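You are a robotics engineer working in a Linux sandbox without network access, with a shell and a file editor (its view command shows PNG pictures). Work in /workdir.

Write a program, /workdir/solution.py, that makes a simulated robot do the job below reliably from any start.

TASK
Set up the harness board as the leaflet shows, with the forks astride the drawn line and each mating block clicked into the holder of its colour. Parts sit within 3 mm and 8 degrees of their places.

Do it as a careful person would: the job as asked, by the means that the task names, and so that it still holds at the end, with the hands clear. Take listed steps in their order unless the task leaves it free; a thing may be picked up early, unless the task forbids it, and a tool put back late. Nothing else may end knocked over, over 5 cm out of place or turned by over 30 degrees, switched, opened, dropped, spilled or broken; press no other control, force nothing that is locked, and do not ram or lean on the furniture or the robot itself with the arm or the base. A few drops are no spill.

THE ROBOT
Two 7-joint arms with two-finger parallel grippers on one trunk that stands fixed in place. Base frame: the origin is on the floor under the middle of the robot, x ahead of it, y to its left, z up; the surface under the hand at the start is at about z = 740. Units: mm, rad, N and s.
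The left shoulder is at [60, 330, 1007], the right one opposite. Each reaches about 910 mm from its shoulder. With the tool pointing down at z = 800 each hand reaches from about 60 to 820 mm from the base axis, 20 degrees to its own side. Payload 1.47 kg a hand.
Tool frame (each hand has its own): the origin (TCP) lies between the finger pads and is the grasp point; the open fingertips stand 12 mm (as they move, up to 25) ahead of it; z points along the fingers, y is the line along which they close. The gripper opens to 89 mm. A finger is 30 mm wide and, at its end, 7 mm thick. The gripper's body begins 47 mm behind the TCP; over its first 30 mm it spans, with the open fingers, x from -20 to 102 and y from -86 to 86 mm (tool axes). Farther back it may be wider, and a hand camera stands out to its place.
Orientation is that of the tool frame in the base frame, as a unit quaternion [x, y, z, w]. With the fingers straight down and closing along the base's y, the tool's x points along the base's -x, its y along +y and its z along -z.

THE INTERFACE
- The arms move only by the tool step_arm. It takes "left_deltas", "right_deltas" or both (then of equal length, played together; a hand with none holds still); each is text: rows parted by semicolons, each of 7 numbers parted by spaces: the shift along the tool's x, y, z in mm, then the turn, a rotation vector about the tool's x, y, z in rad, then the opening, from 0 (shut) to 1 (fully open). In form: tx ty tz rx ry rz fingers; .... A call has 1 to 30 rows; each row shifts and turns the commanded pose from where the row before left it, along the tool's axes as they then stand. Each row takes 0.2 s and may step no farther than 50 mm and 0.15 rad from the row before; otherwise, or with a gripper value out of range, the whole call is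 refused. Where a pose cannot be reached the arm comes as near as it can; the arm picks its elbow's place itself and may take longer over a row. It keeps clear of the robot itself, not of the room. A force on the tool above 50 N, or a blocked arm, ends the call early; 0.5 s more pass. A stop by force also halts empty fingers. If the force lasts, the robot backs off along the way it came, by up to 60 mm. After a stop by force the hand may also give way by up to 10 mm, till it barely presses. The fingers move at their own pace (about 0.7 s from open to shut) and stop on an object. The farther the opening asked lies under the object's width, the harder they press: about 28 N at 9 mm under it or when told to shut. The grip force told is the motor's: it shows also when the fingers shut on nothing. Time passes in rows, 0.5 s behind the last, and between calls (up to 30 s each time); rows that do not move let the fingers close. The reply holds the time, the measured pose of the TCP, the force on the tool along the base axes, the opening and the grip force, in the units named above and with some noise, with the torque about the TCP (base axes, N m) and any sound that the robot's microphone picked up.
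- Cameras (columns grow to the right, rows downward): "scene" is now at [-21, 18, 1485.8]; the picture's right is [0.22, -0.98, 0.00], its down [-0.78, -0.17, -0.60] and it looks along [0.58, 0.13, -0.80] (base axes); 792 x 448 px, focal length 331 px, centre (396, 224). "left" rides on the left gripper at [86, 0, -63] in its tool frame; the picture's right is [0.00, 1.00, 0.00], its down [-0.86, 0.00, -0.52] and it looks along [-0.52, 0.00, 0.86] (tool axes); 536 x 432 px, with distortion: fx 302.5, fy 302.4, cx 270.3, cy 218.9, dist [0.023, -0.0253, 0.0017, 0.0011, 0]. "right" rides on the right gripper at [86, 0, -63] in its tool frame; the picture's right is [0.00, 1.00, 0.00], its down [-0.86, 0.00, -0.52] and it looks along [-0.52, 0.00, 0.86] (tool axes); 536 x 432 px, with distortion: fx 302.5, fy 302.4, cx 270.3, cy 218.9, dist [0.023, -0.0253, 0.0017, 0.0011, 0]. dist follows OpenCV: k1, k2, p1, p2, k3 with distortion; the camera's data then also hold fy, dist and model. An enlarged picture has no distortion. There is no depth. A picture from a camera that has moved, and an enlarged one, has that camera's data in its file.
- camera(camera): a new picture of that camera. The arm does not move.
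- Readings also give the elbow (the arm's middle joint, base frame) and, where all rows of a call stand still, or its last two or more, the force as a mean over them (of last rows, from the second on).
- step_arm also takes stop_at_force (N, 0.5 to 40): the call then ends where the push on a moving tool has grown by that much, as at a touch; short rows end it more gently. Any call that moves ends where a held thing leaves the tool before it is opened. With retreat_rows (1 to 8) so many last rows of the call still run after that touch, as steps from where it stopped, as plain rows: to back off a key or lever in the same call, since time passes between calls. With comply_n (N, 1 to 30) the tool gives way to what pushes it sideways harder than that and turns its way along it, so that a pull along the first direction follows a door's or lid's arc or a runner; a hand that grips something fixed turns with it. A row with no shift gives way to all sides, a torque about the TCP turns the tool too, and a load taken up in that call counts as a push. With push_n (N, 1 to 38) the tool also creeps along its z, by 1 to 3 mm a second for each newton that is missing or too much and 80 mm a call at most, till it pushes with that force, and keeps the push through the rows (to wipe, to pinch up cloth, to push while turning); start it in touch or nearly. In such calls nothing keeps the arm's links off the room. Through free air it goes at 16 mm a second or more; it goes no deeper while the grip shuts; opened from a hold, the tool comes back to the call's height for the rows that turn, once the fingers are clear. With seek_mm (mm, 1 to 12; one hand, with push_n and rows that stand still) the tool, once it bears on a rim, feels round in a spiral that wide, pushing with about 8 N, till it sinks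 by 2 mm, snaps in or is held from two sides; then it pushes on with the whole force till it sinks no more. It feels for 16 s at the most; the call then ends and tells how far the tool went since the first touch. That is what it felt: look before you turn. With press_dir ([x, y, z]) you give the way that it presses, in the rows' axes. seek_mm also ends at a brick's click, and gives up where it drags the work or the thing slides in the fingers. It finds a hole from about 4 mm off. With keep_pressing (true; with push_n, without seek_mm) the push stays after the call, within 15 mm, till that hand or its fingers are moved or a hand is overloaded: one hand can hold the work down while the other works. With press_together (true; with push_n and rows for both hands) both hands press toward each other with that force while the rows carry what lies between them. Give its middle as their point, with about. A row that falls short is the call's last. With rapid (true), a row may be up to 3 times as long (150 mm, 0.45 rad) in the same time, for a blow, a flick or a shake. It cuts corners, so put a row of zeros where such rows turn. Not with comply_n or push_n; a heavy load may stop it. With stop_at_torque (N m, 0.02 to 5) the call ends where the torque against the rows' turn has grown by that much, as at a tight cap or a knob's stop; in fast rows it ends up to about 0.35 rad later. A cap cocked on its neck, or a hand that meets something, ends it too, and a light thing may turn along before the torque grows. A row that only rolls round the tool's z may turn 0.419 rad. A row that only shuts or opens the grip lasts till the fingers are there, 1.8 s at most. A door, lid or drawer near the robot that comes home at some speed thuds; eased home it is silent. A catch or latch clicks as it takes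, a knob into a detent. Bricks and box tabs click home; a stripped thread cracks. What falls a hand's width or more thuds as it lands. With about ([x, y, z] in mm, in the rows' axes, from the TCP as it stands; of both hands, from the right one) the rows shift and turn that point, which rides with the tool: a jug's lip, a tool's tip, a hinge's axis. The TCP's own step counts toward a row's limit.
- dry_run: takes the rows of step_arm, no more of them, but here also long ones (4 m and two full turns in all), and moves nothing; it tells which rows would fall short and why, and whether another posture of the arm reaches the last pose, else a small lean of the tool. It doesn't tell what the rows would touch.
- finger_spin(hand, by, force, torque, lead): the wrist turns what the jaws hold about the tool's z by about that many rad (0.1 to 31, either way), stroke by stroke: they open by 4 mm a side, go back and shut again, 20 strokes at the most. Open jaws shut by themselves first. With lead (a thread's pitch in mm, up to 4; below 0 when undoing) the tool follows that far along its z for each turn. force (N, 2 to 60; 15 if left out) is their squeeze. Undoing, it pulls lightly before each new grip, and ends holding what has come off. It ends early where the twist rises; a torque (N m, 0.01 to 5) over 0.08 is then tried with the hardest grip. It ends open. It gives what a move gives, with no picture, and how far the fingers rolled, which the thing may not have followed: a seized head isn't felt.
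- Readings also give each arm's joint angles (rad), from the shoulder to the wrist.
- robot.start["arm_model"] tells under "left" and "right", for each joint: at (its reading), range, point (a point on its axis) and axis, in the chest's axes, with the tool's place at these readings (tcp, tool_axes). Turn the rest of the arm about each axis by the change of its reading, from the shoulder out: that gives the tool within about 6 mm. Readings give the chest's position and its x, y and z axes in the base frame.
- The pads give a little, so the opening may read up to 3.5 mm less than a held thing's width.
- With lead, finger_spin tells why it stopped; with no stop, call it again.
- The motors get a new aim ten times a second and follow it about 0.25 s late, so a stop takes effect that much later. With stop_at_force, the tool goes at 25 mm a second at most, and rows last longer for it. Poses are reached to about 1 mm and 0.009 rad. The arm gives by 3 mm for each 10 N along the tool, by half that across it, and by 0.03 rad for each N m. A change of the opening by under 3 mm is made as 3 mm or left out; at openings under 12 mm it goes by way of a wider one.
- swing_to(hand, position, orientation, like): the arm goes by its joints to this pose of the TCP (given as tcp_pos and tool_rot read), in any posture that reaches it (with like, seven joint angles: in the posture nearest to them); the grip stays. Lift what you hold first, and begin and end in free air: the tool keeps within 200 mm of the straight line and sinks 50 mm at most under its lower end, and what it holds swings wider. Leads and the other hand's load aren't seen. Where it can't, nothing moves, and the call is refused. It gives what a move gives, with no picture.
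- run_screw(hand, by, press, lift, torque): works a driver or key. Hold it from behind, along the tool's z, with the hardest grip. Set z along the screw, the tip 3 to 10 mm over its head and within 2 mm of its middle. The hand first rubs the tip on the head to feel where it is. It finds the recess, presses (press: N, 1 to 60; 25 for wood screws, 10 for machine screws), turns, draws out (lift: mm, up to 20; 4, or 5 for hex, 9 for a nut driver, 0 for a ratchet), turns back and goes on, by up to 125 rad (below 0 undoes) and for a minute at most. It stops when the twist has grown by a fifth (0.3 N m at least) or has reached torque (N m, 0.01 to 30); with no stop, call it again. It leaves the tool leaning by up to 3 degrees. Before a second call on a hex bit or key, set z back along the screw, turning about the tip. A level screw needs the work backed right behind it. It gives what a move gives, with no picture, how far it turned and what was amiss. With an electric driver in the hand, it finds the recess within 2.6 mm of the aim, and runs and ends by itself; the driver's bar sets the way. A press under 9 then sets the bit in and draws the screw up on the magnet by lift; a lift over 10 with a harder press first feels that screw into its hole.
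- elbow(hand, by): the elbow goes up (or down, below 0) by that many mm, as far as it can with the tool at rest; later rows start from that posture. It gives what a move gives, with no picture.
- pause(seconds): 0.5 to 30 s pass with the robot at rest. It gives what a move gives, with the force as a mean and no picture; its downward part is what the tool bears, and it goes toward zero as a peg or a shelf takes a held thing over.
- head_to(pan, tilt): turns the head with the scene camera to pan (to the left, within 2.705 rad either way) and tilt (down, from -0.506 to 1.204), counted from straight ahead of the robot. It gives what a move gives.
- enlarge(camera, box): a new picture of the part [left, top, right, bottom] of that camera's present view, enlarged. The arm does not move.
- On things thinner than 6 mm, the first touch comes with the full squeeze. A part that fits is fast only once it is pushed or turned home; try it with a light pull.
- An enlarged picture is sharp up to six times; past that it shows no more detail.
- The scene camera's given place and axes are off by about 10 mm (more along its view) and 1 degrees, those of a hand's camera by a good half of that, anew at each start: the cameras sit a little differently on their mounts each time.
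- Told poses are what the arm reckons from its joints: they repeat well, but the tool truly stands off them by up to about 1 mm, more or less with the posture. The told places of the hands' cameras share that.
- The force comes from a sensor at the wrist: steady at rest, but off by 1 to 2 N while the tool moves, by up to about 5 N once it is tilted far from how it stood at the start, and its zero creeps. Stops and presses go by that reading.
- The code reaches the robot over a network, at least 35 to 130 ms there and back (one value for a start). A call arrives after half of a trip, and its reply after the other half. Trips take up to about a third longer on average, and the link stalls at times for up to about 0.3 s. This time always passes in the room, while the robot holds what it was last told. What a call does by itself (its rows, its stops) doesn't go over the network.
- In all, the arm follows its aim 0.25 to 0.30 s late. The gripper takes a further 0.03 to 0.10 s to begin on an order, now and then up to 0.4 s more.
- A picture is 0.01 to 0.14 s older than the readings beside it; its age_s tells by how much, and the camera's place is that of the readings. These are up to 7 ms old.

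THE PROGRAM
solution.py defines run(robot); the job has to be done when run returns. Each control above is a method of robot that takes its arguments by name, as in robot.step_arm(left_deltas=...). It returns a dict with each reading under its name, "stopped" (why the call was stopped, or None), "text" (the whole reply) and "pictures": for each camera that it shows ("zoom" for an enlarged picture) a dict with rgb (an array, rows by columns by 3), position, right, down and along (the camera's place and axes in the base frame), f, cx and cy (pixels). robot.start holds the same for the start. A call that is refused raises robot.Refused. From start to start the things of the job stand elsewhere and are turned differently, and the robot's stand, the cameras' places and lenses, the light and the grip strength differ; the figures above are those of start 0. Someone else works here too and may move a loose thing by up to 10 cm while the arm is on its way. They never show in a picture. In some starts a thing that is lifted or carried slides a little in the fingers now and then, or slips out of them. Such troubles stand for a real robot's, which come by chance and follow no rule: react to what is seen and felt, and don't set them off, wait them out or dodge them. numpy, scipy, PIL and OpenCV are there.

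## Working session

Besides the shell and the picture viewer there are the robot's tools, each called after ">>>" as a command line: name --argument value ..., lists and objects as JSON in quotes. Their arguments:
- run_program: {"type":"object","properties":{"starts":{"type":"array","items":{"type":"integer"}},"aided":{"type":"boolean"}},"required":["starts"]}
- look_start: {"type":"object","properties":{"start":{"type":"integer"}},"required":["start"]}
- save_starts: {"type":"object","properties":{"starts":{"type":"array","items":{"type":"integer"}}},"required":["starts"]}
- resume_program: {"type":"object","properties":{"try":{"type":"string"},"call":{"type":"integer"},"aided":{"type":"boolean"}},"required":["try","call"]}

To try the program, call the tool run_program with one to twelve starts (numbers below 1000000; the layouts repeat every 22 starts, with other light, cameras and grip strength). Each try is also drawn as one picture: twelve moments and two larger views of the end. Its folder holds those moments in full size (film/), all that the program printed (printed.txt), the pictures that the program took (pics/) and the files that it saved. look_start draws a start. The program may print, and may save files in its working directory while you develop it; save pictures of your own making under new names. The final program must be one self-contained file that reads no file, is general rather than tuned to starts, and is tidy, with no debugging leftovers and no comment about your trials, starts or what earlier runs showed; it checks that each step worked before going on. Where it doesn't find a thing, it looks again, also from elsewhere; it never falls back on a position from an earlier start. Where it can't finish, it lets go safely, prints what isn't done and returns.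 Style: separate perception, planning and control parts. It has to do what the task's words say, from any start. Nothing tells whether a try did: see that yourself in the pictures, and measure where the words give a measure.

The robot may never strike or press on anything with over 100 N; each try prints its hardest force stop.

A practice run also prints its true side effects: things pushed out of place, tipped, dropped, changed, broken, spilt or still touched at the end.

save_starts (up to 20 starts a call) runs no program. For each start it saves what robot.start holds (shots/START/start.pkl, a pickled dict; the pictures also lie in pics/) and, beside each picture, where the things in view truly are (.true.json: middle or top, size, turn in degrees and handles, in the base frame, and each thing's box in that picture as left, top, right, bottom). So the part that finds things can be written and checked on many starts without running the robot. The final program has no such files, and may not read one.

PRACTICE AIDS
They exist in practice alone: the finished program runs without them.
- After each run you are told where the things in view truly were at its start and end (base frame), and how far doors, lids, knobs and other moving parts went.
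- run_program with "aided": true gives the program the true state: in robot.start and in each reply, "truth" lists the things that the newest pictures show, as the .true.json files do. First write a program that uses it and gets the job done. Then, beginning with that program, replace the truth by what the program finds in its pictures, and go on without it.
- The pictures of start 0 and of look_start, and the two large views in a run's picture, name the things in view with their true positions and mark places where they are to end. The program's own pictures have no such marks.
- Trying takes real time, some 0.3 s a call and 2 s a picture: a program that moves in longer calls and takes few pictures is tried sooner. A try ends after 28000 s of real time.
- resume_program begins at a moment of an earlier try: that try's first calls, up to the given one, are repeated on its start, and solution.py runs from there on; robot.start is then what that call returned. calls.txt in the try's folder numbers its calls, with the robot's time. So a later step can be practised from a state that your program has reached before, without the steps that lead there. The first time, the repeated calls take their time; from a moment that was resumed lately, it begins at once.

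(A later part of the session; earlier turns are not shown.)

```bash
cd /workdir/dev && wc -l src/*.py && cat build.sh && cat src/00_head.py src/10_models.py
```

```text
  142 src/00_head.py
  178 src/10_models.py
   65 src/15_kin.py
  312 src/20_vision.py
   92 src/22_board.py
  193 src/24_parts.py
  108 src/26_map.py
  134 src/28_closeup.py
  140 src/40_space.py
  218 src/44_grasps.py
   87 src/48_bench.py
  171 src/60_control.py
  237 src/70_job.py
 2077 total
#!/bin/bash
# usage: build.sh [extra files appended]; writes dev/lib.py always, solution.py with extras
cd /workdir
cat dev/src/*.py > dev/lib.py
if [ "$1" = "final" ]; then cp dev/lib.py solution.py; elif [ -n "$1" ]; then cat dev/lib.py "$@" > solution.py; fi
"""Set up the harness board: four posts, five forks, three holders, three mating blocks.

The file has these parts: geometry, models (parts, board, robot), perception,
planning, control and the job itself. Lengths are in mm and poses are 4x4
matrices; angles are in degrees, joint angles in radians.
"""
from dataclasses import dataclass, field
from functools import lru_cache
from itertools import combinations_with_replacement, product

import cv2
import numpy as np
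from scipy import fft
from scipy.optimize import least_squares
from scipy.spatial import ConvexHull
from scipy.spatial.transform import Rotation


# ======================================================================
# Geometry
# ======================================================================

def pose(rotation, position=(0, 0, 0)):
    matrix = np.eye(4)
    matrix[:3, :3] = rotation
    matrix[:3, 3] = position
    return matrix


def shift(x=0.0, y=0.0, z=0.0):
    return pose(np.eye(3), (x, y, z))


def turn(axis, degrees):
    return pose(Rotation.from_euler(axis, degrees, degrees=True).as_matrix())


def twist(vector):
    """Pose from a shift and a rotation vector in degrees."""
    return pose(Rotation.from_rotvec(vector[3:], degrees=True).as_matrix(), vector[:3])


def inverse(matrix):
    return np.linalg.inv(matrix)


def apply(matrix, points):
    """Points (n, 3) moved by a pose, or by each of an array of poses."""
    return points @ np.swapaxes(matrix[..., :3, :3], -1, -2) + matrix[..., None, :3, 3]


def apart(a, b):
    """Distance and angle between two poses."""
    cosine = (np.trace(a[:3, :3].T @ b[:3, :3]) - 1) / 2
    return np.linalg.norm(a[:3, 3] - b[:3, 3]), np.degrees(np.arccos(np.clip(cosine, -1, 1)))


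def unit(vectors):
    return vectors / (np.linalg.norm(vectors, axis=-1, keepdims=True) + 1e-12)


def box(x, y, z):
    """Corners of a box; a single number stands for a range about zero."""
    ranges = [r if isinstance(r, tuple) else (-r, r) for r in (x, y, z)]
    return np.array(list(product(*ranges)), float)


def bevelled(corners, size):
    """Corners of a box with all its edges cut back."""
    inward = np.sign(corners.mean(0) - corners) * size
    return np.vstack([corners + inward * (1 - axis) for axis in np.eye(3)])


def loft(*levels):
    """Corners of a convex solid from (half x, half y, z) rectangles."""
    return np.vstack([box(x, y, (z, z))[::2] for x, y, z in levels])


def lathe(*levels):
    """Corners of a convex round solid from (radius, z) circles."""
    angles = np.radians(np.arange(0, 360, 15))
    return np.vstack([np.c_[r * np.cos(angles), r * np.sin(angles), np.full(len(angles), z)]
                      for r, z in levels])


def along(start, end, spacing):
    """Evenly spread points on a segment, its ends left out."""
    count = max(1, int(round(np.linalg.norm(end - start) / spacing)))
    return start + (np.arange(count)[:, None] + 0.5) / count * (end - start)


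class Shape:
    """A union of convex pieces, with sample points on the edges that a camera can see.

    Openings are dark rectangles (x, y, z, half x, half y) in faces that look up.
    """

    def __init__(self, pieces, openings=(), spacing=1.5):
        self.pieces = pieces
        self.corners = np.vstack(pieces)
        self.middle = (self.corners.min(0) + self.corners.max(0)) / 2
        self.radius = np.linalg.norm(self.corners - self.middle, axis=1).max()
        hulls = [ConvexHull(piece) for piece in pieces]
        planes = [np.unique(hull.equations.round(5), axis=0) for hull in hulls]
        self.planes = np.array([np.resize(p, (max(map(len, planes)), 4)) for p in planes])
        edges = [edge for hull in hulls for edge in self._hull_edges(hull)]
        edges += [edge for opening in openings for edge in self._rim_edges(*opening)]
        samples = [along(edge[0], edge[1], spacing) for edge in edges]
        owner = np.repeat(np.arange(len(edges)), [len(s) for s in samples])
        start, end, self.face_a, self.face_b, self.outward, self.rim = (
            np.array(column)[owner] for column in zip(*edges))
        self.points = np.vstack(samples)
        self.tangents = unit(end - start)
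        self.lengths = np.linalg.norm(end - start, axis=1) / np.bincount(owner)[owner]
        self.sharp = (self.face_a * self.face_b).sum(1) < np.cos(np.radians(50))

    @staticmethod
    def _hull_edges(hull):
        for face, neighbours in enumerate(hull.neighbors):
            for corner, other in enumerate(neighbours):
                a, b = hull.equations[[face, other], :3]
                if other > face and a @ b < 0.9999:
                    start, end = hull.points[np.delete(hull.simplices[face], corner)]
                    yield start, end, a, b, unit(a + b), False

    @staticmethod
    def _rim_edges(x, y, z, half_x, half_y):
        up = np.array([0.0, 0.0, 1.0])
        for outward in np.array([[1.0, 0, 0], [-1, 0, 0], [0, 1, 0], [0, -1, 0]]):
            centre = (x, y, z) + outward * (half_x, half_y, 0)
            half = np.cross(up, outward) * (half_x - 0.8, half_y - 0.8, 0)
            yield centre - half, centre + half, up, up, outward, True

    def first_hit(self, eye, targets):
        """Where the rays from eye meet the shape (1 is at the target, inf is a miss)."""
        height = self.planes[..., :3] @ eye + self.planes[..., 3]
        slope = np.einsum('pkc,nc->npk', self.planes[..., :3], targets - eye, optimize=True)
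        slope[np.abs(slope) < 1e-9] = 1e-9
        crossing = -height / slope
        enter = np.where(slope < 0, crossing, -np.inf).max(2)
        leave = np.where(slope > 0, crossing, np.inf).min(2)
        return np.where(enter < leave, enter, np.inf).min(1)


# ======================================================================
# Models: the parts, the board, the leaflet's plan and the robot
# ======================================================================

TABLE_Z = 740.0
BOARD_Z = 760.0
PITCH = 40.0

UNSEEN, OTHER, TABLE, WOOD, RED, GREEN, BLUE, YELLOW, DARK, PALE, HAND = range(11)
COLOURS = {'red': RED, 'green': GREEN, 'blue': BLUE}


def peg(x=0.0):
    return loft((2.45, 2.45, 0), (3.82, 3.82, 2.2), (3.82, 3.82, 14)) + (x, 0, 0)


@dataclass(frozen=True, eq=False)
class Grip:
    """Two opposite faces that the pads may close on."""
    frame: np.ndarray   # midway between the faces, with y along the closing line
    width: float        # between the faces
    span: float         # of the whole part along the closing line
    half: tuple         # half the faces' extent along the frame's x and z


def side_grip(azimuth, width, span, half, low, high):
    return Grip(shift(z=(low + high) / 2) @ turn('z', azimuth - 90), width, span, (half, (high - low) / 2))


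@dataclass(frozen=True, eq=False)
class Kind:
    """A kind of part. Its frame has the origin at the tip of its peg or plug and z up."""
    name: str
    shape: Shape
    grips: tuple
    rests: tuple        # rotations in which it can rest: upright, lying, then the rare ones
    symmetry: int       # it fits again after this turn about z
    depth: float        # how far it sinks when it goes home
    round: bool = False


UPRIGHT, HEAD_DOWN = np.eye(4), turn('x', 180)

POST = Kind(
    'post',
    Shape([peg(), lathe((9.45, 14), (9.45, 18)), lathe((7, 18), (7, 54)),
           lathe((7, 54), (9.9, 55.7), (9.9, 60), (8.4, 61.5))]),
    tuple(side_grip(azimuth, 20, 20, 6, 45, 61) for azimuth in range(0, 180, 30)),
    (UPRIGHT, turn('x', 90), HEAD_DOWN), symmetry=90, depth=14, round=True)

FORK = Kind(
    'fork',
    Shape([peg()] + [bevelled(piece, 0.95) for piece in (
        box(8, 8, (14, 18)), box(5.75, 5.75, (16, 36)), box(12.75, 5.8, (34, 40)),
        box((-12.8, -9), 5.8, (37, 61.8)), box((9, 12.8), 5.8, (37, 61.8)))]),
    (side_grip(0, 26, 26, 6, 34, 62), side_grip(90, 12, 16, 13, 34, 62)),
    (UPRIGHT, turn('x', 92.6), turn('y', 76), HEAD_DOWN), symmetry=180, depth=14)

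HOLDER = Kind(
    'holder',
    Shape([peg(-20), peg(20), box(27.85, 12.9, (14.2, 29.9))], [(0, 0, 29.9, 12.35, 7.3)]),
    (side_grip(0, 56, 56, 13, 14, 30), side_grip(90, 26, 26, 16, 14, 30)),
    (UPRIGHT, turn('x', 90), turn('x', 53), turn('y', 90), HEAD_DOWN), symmetry=180, depth=14)

BLOCK = Kind(
    'block',
    Shape([loft((10.65, 5.75, 0), (12, 7, 1.85), (12, 7, 11.5)), box(13.95, 8.85, (11.1, 29.9))],
          [(x, 0, 29.9, 5.05, 5.65) for x in (-6.65, 6.65)]),
    (side_grip(0, 28, 28, 9, 11, 30), side_grip(90, 18, 18, 14, 11, 30),
     Grip(shift(z=15) @ turn('x', 90), 30, 30, (11, 6))),
    (UPRIGHT, turn('x', 90), turn('y', 90), HEAD_DOWN), symmetry=180, depth=11)

KINDS = (POST, FORK, HOLDER, BLOCK)


def resting(kind, rest, yaw, x, y, floor):
    """Pose of a part that rests on a floor with its middle over (x, y)."""
    turned = turn('z', yaw) @ rest
    middle = turned[:3, :3] @ kind.shape.middle
    return shift(x - middle[0], y - middle[1], floor - (kind.shape.corners @ turned[2, :3]).min()) @ turned


def hole(column, row):
    """Place in the board's frame, whose origin is in the middle of the top face.

    Columns count from the left and rows from the back, with the red stripe in front.
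    """
    return shift((column - 3) * PITCH, (2 - row) * PITCH)


BOARD_HALF = (146.0, 102.0)
STRIPE_WIDTH = 8.0
BOARD = Shape([box(*BOARD_HALF, (-20, 0))],
              [(*hole(c, r)[:3, 3], 4.0, 4.0) for c in range(7) for r in range(5)], spacing=2.2)


@dataclass(frozen=True, eq=False)
class Seat:
    """Where the leaflet wants a part: its pose in the board's frame."""
    kind: Kind
    colour: int
    pose: np.ndarray
    name: str


@lru_cache(maxsize=None)
def leaflet_steps():
    """The leaflet's steps in their order, each a list of seats."""
    def seat(kind, colour, column, row, yaw, top=0, name=''):
        where = hole(column, row) @ shift(z=top - kind.depth) @ turn('z', yaw)
        return Seat(kind, colour, where, f'{name} {kind.name} at column {column}, row {row}'.strip())

    posts = [(0, 0, 0), (2, 0, 0), (2, 2, 0), (4, 2, 0)]
    forks = [(2, 1, 0), (4, 3, 0), (1, 2, 90), (3, 2, 90), (5, 1, 90)]
    holders = {'red': (0, 2.5, 90), 'blue': (6, 0.5, 90), 'green': (4.5, 4, 0)}
    return [[seat(POST, YELLOW, *place) for place in posts],
            [seat(FORK, DARK, *place) for place in forks],
            [seat(HOLDER, COLOURS[name], *place, 0, name) for name, place in holders.items()],
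            [seat(BLOCK, COLOURS[name], *place, 16, name) for name, place in holders.items()]]


SIDES = ('left', 'right')
SIGN = {'left': 1, 'right': -1}
FULL_OPENING = 89.0
POINTING_DOWN = turn('y', 180)


def tool_pose(position, heading=0.0, tilt=0.0):
    """Tool pointing down with its camera looking toward heading; tilt lifts the camera."""
    return shift(*position) @ turn('z', heading) @ POINTING_DOWN @ turn('y', tilt)


def fingertip(width):
    """How far the fingertips stand ahead of the tool point at this opening."""
    return np.sqrt(55 ** 2 - (width / 2 - 9) ** 2) - 29.7


def finger_pieces(width):
    """Boxes around the fingers and their links, in the tool frame."""
    tip, inner = fingertip(width), width / 2
    knuckle = min(inner + 53, 86)
    one = [box(16, (inner, inner + 7), (tip - 38, tip)),
           box(8, (inner, inner + 12), (tip - 38, tip - 10)),
           box(12, (inner, inner + 19), (tip - 50, tip - 38)),
           np.vstack([box(16, (inner, inner + 33), (tip - 50, tip - 50))[::2],
                      box(18, (inner, knuckle), (tip - 72, tip - 72))[::2]])]
    return one + [piece * (1, -1, 1) for piece in one]


def housing_pieces(width):
    """Boxes around the gripper's body, its camera and the wrist, in the tool frame."""
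    return [box(20, min(width / 2 + 53, 86), (-85, fingertip(width) - 72)),
            np.vstack([box((-23, 33), 50, (-47, -47))[::2], box((-36, 38), 55, (-85, -85))[::2]]),
            box((-38, 40), 55, (-150, -85)),
            box(44, 44, (-290, -150)),
            box((-57, -30), 16, (-120, -80)),
            box((30, 116), 16, (-98, -57))]


def surface_points(piece, spacing):
    """Points on the faces of a box given as eight corners in the order of box()."""
    corners = piece.reshape(2, 2, 2, 3)
    steps = []
    for axis in range(3):
        length = np.linalg.norm(np.diff(corners, axis=axis), axis=-1).max()
        steps.append(np.linspace(0, 1, int(np.ceil(length / spacing)) + 1))
    grid = np.array(list(product(*steps)))
    grid = grid[((grid == 0) | (grid == 1)).any(1)]
    u, v, w = (np.c_[1 - column, column] for column in grid.T)
    return np.einsum('ni,nj,nk,ijkc->nc', u, v, w, corners)


@lru_cache(maxsize=None)
def gripper_points(width):
    return np.vstack([surface_points(piece, 8) for piece in finger_pieces(width)]
                     + [surface_points(piece, 18) for piece in housing_pieces(width)])
```

```bash
cd /workdir/dev && cat src/60_control.py src/70_job.py
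```

```text
# ======================================================================
# Control: the arms and the cameras
# ======================================================================

class Setback(Exception):
    """A step didn't work out; the job looks again and carries on."""


class Head:
    SIZE = (792, 448)

    def __init__(self, robot):
        self.robot = robot
        self.camera = Camera('scene')
        self.wide = None

    def turn_to(self, pan, tilt):
        self.robot.head_to(pan=pan, tilt=tilt)

    def look(self):
        self.wide = View(self.camera, self.robot.camera(camera='scene')['pictures']['scene'])
        return self.wide

    def look_closely(self, points):
        """An enlarged picture of the region around some points."""
        frame = framing(self.wide.project(points)[0], self.SIZE)
        return View(self.camera, self.robot.enlarge(camera='scene', box=frame)['pictures']['zoom'])


def framing(pixels, size):
    """The box with the picture's proportions that holds these pixels, at most six times enlarged."""
    size = np.array(size, float)
    low, high = np.clip(pixels.min(0), 0, size), np.clip(pixels.max(0), 0, size)
    half = size * np.clip(((high - low) / size).max(), 1 / 6, 1) / 2
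    centre = np.clip((low + high) / 2, half, size - half)
    return [int(round(v)) for v in np.r_[centre - half, centre + half]]


@dataclass
class Hold:
    """A part in the fingers, and the seat that it is meant for."""
    part: Part
    grasp: Grasp
    seat: Seat


class Arm:
    SIZE = (536, 432)

    def __init__(self, robot, side):
        self.robot, self.side = robot, side
        self.camera = Camera(side)
        self.opening = FULL_OPENING
        self.hold = None
        self._read(robot.start)
        self.wide = View(self.camera, robot.start['pictures'][side], self.tool, self.width)

    def _read(self, reply):
        side = self.side
        self.tool = pose(Rotation.from_quat(reply[f'{side}_tool_rot']).as_matrix(), reply[f'{side}_tcp_pos'])
        self.joints = np.array(reply[f'{side}_joint angles'], float)
        self.width = reply[f'{side}_width']
        self.force = np.array(reply[f'{side}_wrist_force'], float)
        if self.hold is not None:
            self.hold.part.pose = self.tool @ inverse(self.hold.grasp.tool)
        return reply

    @property
    def load(self):
        """The pieces of the part held, in the tool frame."""
        if self.hold is None:
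            return []
        return [apply(inverse(self.hold.grasp.tool), piece) for piece in self.hold.part.kind.shape.pieces]

    @property
    def cloud(self):
        """Points on the hand and its load, in the tool frame."""
        return np.vstack([gripper_points(round(self.width)), *self.load])

    def look(self):
        reply = self.robot.camera(camera=self.side)
        self.wide = View(self.camera, reply['pictures'][self.side], self.tool, self.width, self.load)
        return self.wide

    def look_closely(self, points):
        """An enlarged picture of the region around some points."""
        local = apply(inverse(self.tool @ self.camera.mount @ self.camera.correction), points)
        pixels = local[:, :2] / local[:, 2:] * self.wide.f + self.wide.matrix[:2, 2]
        reply = self.robot.enlarge(camera=self.side, box=framing(pixels, self.SIZE))
        return View(self.camera, reply['pictures']['zoom'], self.tool, self.width)

    def _play(self, rows, **options):
        """Run rows of shifts and turns; tells whether they were stopped."""
        lines = [' '.join(f'{v:.5f}' for v in (*row, self.opening / FULL_OPENING)) for row in rows]
        for first in range(0, len(lines), 30):
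            text = {f'{self.side}_deltas': ';'.join(lines[first:first + 30])}
            if self._read(self.robot.step_arm(**text, **options))['stopped']:
                return True
        return False

    def _rows_to(self, target, step):
        change = inverse(self.tool) @ target
        spin = Rotation.from_matrix(change[:3, :3]).as_rotvec()
        count = int(max(1, np.ceil(np.linalg.norm(change[:3, 3]) / step), np.ceil(np.linalg.norm(spin) / 0.1)))
        return [np.r_[Rotation.from_rotvec(-spin * i / count).apply(change[:3, 3]), spin] / count
                for i in range(count)]

    def move(self, target, step=25.0, **options):
        """Go in a straight line; tells whether something stopped the move."""
        return self._play(self._rows_to(target, step), **options)

    def set_opening(self, width):
        self.opening = float(np.clip(width, 0, FULL_OPENING))
        self._play([np.zeros(6)])

    def swing(self, joints, tool=None):
        """Go by the joints to a nearby posture."""
        tool = forward(self.side, joints)[0][0] if tool is None else tool
        try:
            reply = self.robot.swing_to(hand=self.side, position=tool[:3, 3].tolist(), like=joints.tolist(),
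                                        orientation=Rotation.from_matrix(tool[:3, :3]).as_quat().tolist())
        except self.robot.Refused as refusal:
            raise Setback(f'the {self.side} arm cannot get there ({refusal})') from None
        return bool(self._read(reply)['stopped'])

    def route_to(self, target, space, like=None):
        goal = posture_for(self.side, target, space, like)
        return None if goal is None else plan_route(self.side, self.joints, goal, self.cloud, space)

    def travel(self, target, space, like=None):
        """Go to a tool pose around the obstacles."""
        route = self.route_to(target, space, like)
        if route is None:
            raise Setback(f'the {self.side} arm has no free way')
        hops = in_hops(self.side, route)
        for joints in hops:
            if self.swing(joints, target if joints is hops[-1] else None):
                raise Setback(f'the {self.side} arm was stopped on its way')
        distance, angle = apart(self.tool, target)
        if distance > 8 or angle > 4:
            raise Setback(f'the {self.side} arm fell short')

    def hover(self, tool, space):
        """Go to the pose above a tool pose, in a posture from which the arm can reach down to it."""
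        self.travel(hover_over(tool, self.cloud), space, posture_for(self.side, tool, space))

    def approach(self, target):
        """Go in a straight line through what should be free air."""
        if self.move(target, 5, stop_at_force=6):
            raise Setback(f'the {self.side} hand met something')

    def feel_down(self, target, force):
        """Go gently to a pose, or till the push reaches force; returns how far above it the tool ends."""
        self.move(target, 1, stop_at_force=force)
        return self.tool[2, 3] - target[2, 3]

    def rise(self):
        """Go straight up till the hand and its load clear all parts."""
        height = CRUISE_Z - apply(self.tool, self.cloud)[:, 2].min()
        if height > 2 and self.move(shift(z=height) @ self.tool, 15):
            raise Setback(f'the {self.side} hand was stopped as it rose')

    def grips(self, grip):
        """Whether the fingers stand as far apart as the faces of a grip."""
        return grip.width - 4 < self.width < grip.span + 3

    def let_go(self):
        grasp, self.hold = self.hold.grasp, None
        self.set_opening(grasp.opening)


# ======================================================================
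# The job
# ======================================================================

PARKED = {side: tool_pose((230, 520 * SIGN[side], 1080)) for side in SIDES}
MOST_SETBACKS = 14


def board_stations(side, board):
    """What the hand's camera is to look at, as (target, distance, heading, tilt)."""
    ahead = bearing(side, board[:3, 3])
    return [(board[:3, 3], distance, ahead + SIGN[side] * heading, tilt)
            for distance, heading, tilt in ((260, 70, 10), (300, 0, -5), (260, -70, 10), (280, -130, 25))]


def survey_stations(side, board, round_):
    """Stations that cover an arm's half of the bench; they differ from round to round."""
    random = np.random.default_rng(round_)
    stations = []
    for x, y, heading, tilt in ((450, 430, -45, 0), (600, 430, -90, 15), (750, 150, -45, 0),
                                (330, 0, 90, 0), (600, 300, 135, 0), (750, 300, 135, 15)):
        x, y, heading = (x, y, heading) + min(round_, 1) * random.uniform(-1, 1, 3) * (50, 50, 30)
        stations.append((np.array([x, y * SIGN[side], TABLE_Z]), 400, heading * SIGN[side], tilt))
    return stations[:3] + board_stations(side, board) + stations[3:]


class Job:
    def __init__(self, robot):
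        self.head = Head(robot)
        self.arms = {side: Arm(robot, side) for side in SIDES}
        self.bench = None
        self.rounds = 0
        self.mishaps = []

    # ---- Looking over the bench

    @property
    def busy_arm(self):
        return next((arm for arm in self.arms.values() if arm.hold is not None), None)

    def space(self):
        if self.bench is None:
            return Space(np.full(MAP.size, 900, np.float32))
        return self.bench.space(without=self.busy_arm and self.busy_arm.hold.part)

    def park(self, *sides):
        for side in sides:
            if apart(self.arms[side].tool, PARKED[side])[0] > 10:
                self.arms[side].travel(PARKED[side], self.space())

    def overview(self):
        """The board's rough pose and rough heights, from the head."""
        for pan in (0.0, 0.3, -0.3):
            self.head.turn_to(pan, 0.92)
            wide = self.head.look()
            board, share = match_board(wide)
            if share > 0.35:
                halves = [self.head.look_closely(box((250, 950), y, (740, 800))) for y in ((-620, 20), (-20, 620))]
                return board, rough_heights([wide] + halves)
        raise Setback('the board is not in sight')

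    def tour(self, arm, stations, space):
        """The views from those of the stations that the arm can get to."""
        views = []
        for station in stations:
            tool = plan_viewpoint(arm.side, arm.camera.mount, *station, space, arm.cloud)
            if tool is not None and arm.route_to(tool, space) is not None:
                arm.travel(tool, space)
                views.append(arm.look())
        arm.travel(PARKED[arm.side], space)
        return views

    def survey(self):
        """Find the board, the parts and what else stands on the bench."""
        self.park(*SIDES)
        near, rough = self.overview()
        space, round_ = Space(rough), self.rounds
        self.rounds += 1
        views = [view for side, arm in self.arms.items()
                 for view in self.tour(arm, survey_stations(side, near, round_), space)]
        board = locate_board(views, near, [arm.camera for arm in self.arms.values() if self.bench is None])
        if board is None:
            raise Setback('the views of the board disagree')
        seated = self.bench.still_seated(board, views) if self.bench else []
        loose = find_parts(views, board, parts_besides(seated), seated)
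        self.bench = Bench(board, seated + loose, *map_heights(views, board, seated + loose, rough), self.mishaps)
        self.bench.adopt_those_in_place(loose)

    def look_for_changes(self, arm):
        """Take a picture and make sure that what it shows is still where it was."""
        view, bench = arm.look(), self.bench
        gone = [part for part in bench.parts if not (arm.hold and part is arm.hold.part) and is_gone(part, view)]
        if gone or wood_is_gone(view, bench.board, bench.racks):
            raise Setback('something on the bench has moved')

    # ---- Taking a part

    def take(self, part, seat, move):
        for _ in range(4):
            arm = self.arms[move.side]
            self.park(*set(SIDES) - {move.side})
            arm.set_opening(move.grasp.opening + 7)
            arm.hover(part.pose @ move.grasp.tool, self.space())
            self.look_for_changes(arm)
            where = sight_resting(part, arm.look_closely(part.middle + box(*[part.kind.shape.radius] * 3)))
            if where is None:
                raise Setback(f'a {part.kind.name} is not where it was')
            planned, part.pose = part.pose @ move.grasp.tool, where
            move = self.bench.errand(part, seat).from_rest(where, extra=lambda side, tool: 3 * (
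                side != arm.side or not is_near(tool, planned)))
            if move is None:
                raise Setback(f'a {part.kind.name} cannot be taken as it lies')
            if move.side == arm.side and is_near(where @ move.grasp.tool, planned):
                return self.grasp(arm, Hold(part, move.grasp, seat))
        raise Setback(f'no grasp suits a {part.kind.name}')

    def grasp(self, arm, hold):
        part, grip = hold.part, hold.grasp.grip
        tool = part.pose @ hold.grasp.tool
        room = room_for_hand(grip, tool[None], self.bench.space(without=part))[0]
        arm.set_opening(hold.grasp.opening + min(7, room - 2))
        arm.approach(hover_over(tool, arm.cloud))
        arm.approach(shift(z=6) @ tool)
        arm.approach(tool)
        arm.set_opening(grip.width - 12)
        arm.hold = hold
        if not arm.grips(grip):
            arm.let_go()
            raise Setback(f'the fingers missed a {part.kind.name}')
        arm.rise()
        self.sight_load(arm, arm.look_closely(part.middle + box(*[part.kind.shape.radius] * 3)))

    def sight_load(self, arm, view):
        """Measure how the part sits in the fingers."""
        hold = arm.hold
        where = sight_held(hold.part, view) if arm.grips(hold.grasp.grip) else None
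        if where is None:
            raise Setback(f'a {hold.part.kind.name} has slipped')
        hold.part.pose = where
        hold.grasp = Grasp(inverse(where) @ arm.tool, hold.grasp.grip, hold.grasp.cost)

    # ---- Putting it down or in

    def put(self, arm):
        hold = arm.hold
        move = self.bench.errand(hold.part, hold.seat).from_hand(arm.side, hold.grasp)
        if move is None:
            raise Setback(f'there is no way on with a {hold.part.kind.name}')
        arm.hover(move.goal @ hold.grasp.tool, self.space())
        self.look_for_changes(arm)
        if move.final:
            self.insert(arm, move.goal)
        else:
            self.set_down(arm, move.goal)
        arm.let_go()
        arm.rise()

    def set_down(self, arm, goal):
        part = arm.hold.part
        arm.approach(shift(z=12) @ goal @ arm.hold.grasp.tool)
        self.sight_load(arm, arm.look_closely(part.middle + box(*[part.kind.shape.radius] * 3)))
        tool = goal @ arm.hold.grasp.tool
        arm.approach(shift(z=5) @ tool)
        arm.feel_down(shift(z=-4) @ tool, 3)
        part.pose = goal

    def insert(self, arm, goal):
        hold, bench = arm.hold, self.bench
        part, seat = hold.part, hold.seat
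        depth = part.kind.depth
        for attempt in range(4):
            arm.approach(shift(z=depth + 7) @ goal @ hold.grasp.tool)
            view = arm.look_closely(apply(goal, box(45, 45, (depth, depth + 45))))
            self.sight_load(arm, view)
            where = sight_seat(seat, bench.board, view, bench.parts)
            if where is None:
                raise Setback(f'the place of the {seat.name} is not in sight')
            goal = min((where @ turned for turned in symmetric_turns(part.kind)), key=lambda g: apart(g, part.pose)[1])
            tool = goal @ hold.grasp.tool
            arm.approach(shift(z=depth + 4) @ tool)
            short = arm.feel_down(shift(z=-3) @ tool, 5) - 3
            if part.kind is BLOCK and short < depth - 3:
                short = arm.feel_down(shift(z=-20) @ tool, 30) - 20
            if short < 2:
                part.seat = seat
                return
        raise Setback(f'the {seat.name} does not go in')

    # ---- The whole

    def assemble(self):
        for step in leaflet_steps():
            while seats := self.bench.open_seats(step):
                if self.busy_arm is None:
                    plan = plan_next(self.bench, seats)
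                    if plan is None:
                        raise Setback(f'no {step[0].kind.name} can be taken')
                    self.take(*plan)
                self.put(self.busy_arm)
                self.bench.move_board(self.bench.board)

    def back_off(self):
        """After a setback, get both hands empty and clear of the bench."""
        for arm in self.arms.values():
            self.mishaps.append(arm.tool)
            if arm.hold is not None and not arm.grips(arm.hold.grasp.grip):
                arm.let_go()
            arm.rise()
            if arm.hold is not None:
                self.put_aside(arm)

    def put_aside(self, arm):
        """Put the load on a free part of the table or, failing that, on whatever is under it."""
        move = self.bench.errand(arm.hold.part, None).from_hand(arm.side, arm.hold.grasp)
        tool = move and move.goal @ arm.hold.grasp.tool
        if move is not None and arm.route_to(hover_over(tool, arm.cloud), self.space()) is not None:
            arm.hover(tool, self.space())
        drop = arm.hold.part.corners[:, 2].min() - TABLE_Z
        if not arm.move(shift(z=12 - drop) @ arm.tool, 5, stop_at_force=5):
            arm.feel_down(shift(z=-24) @ arm.tool, 3)
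        arm.let_go()
        arm.rise()


def run(robot):
    job = Job(robot)
    for _ in range(4):
        try:
            job.back_off()
            job.survey()
            job.assemble()
            job.park(*SIDES)
            return
        except Setback as setback:
            print(f'Setback: {setback}.')
```

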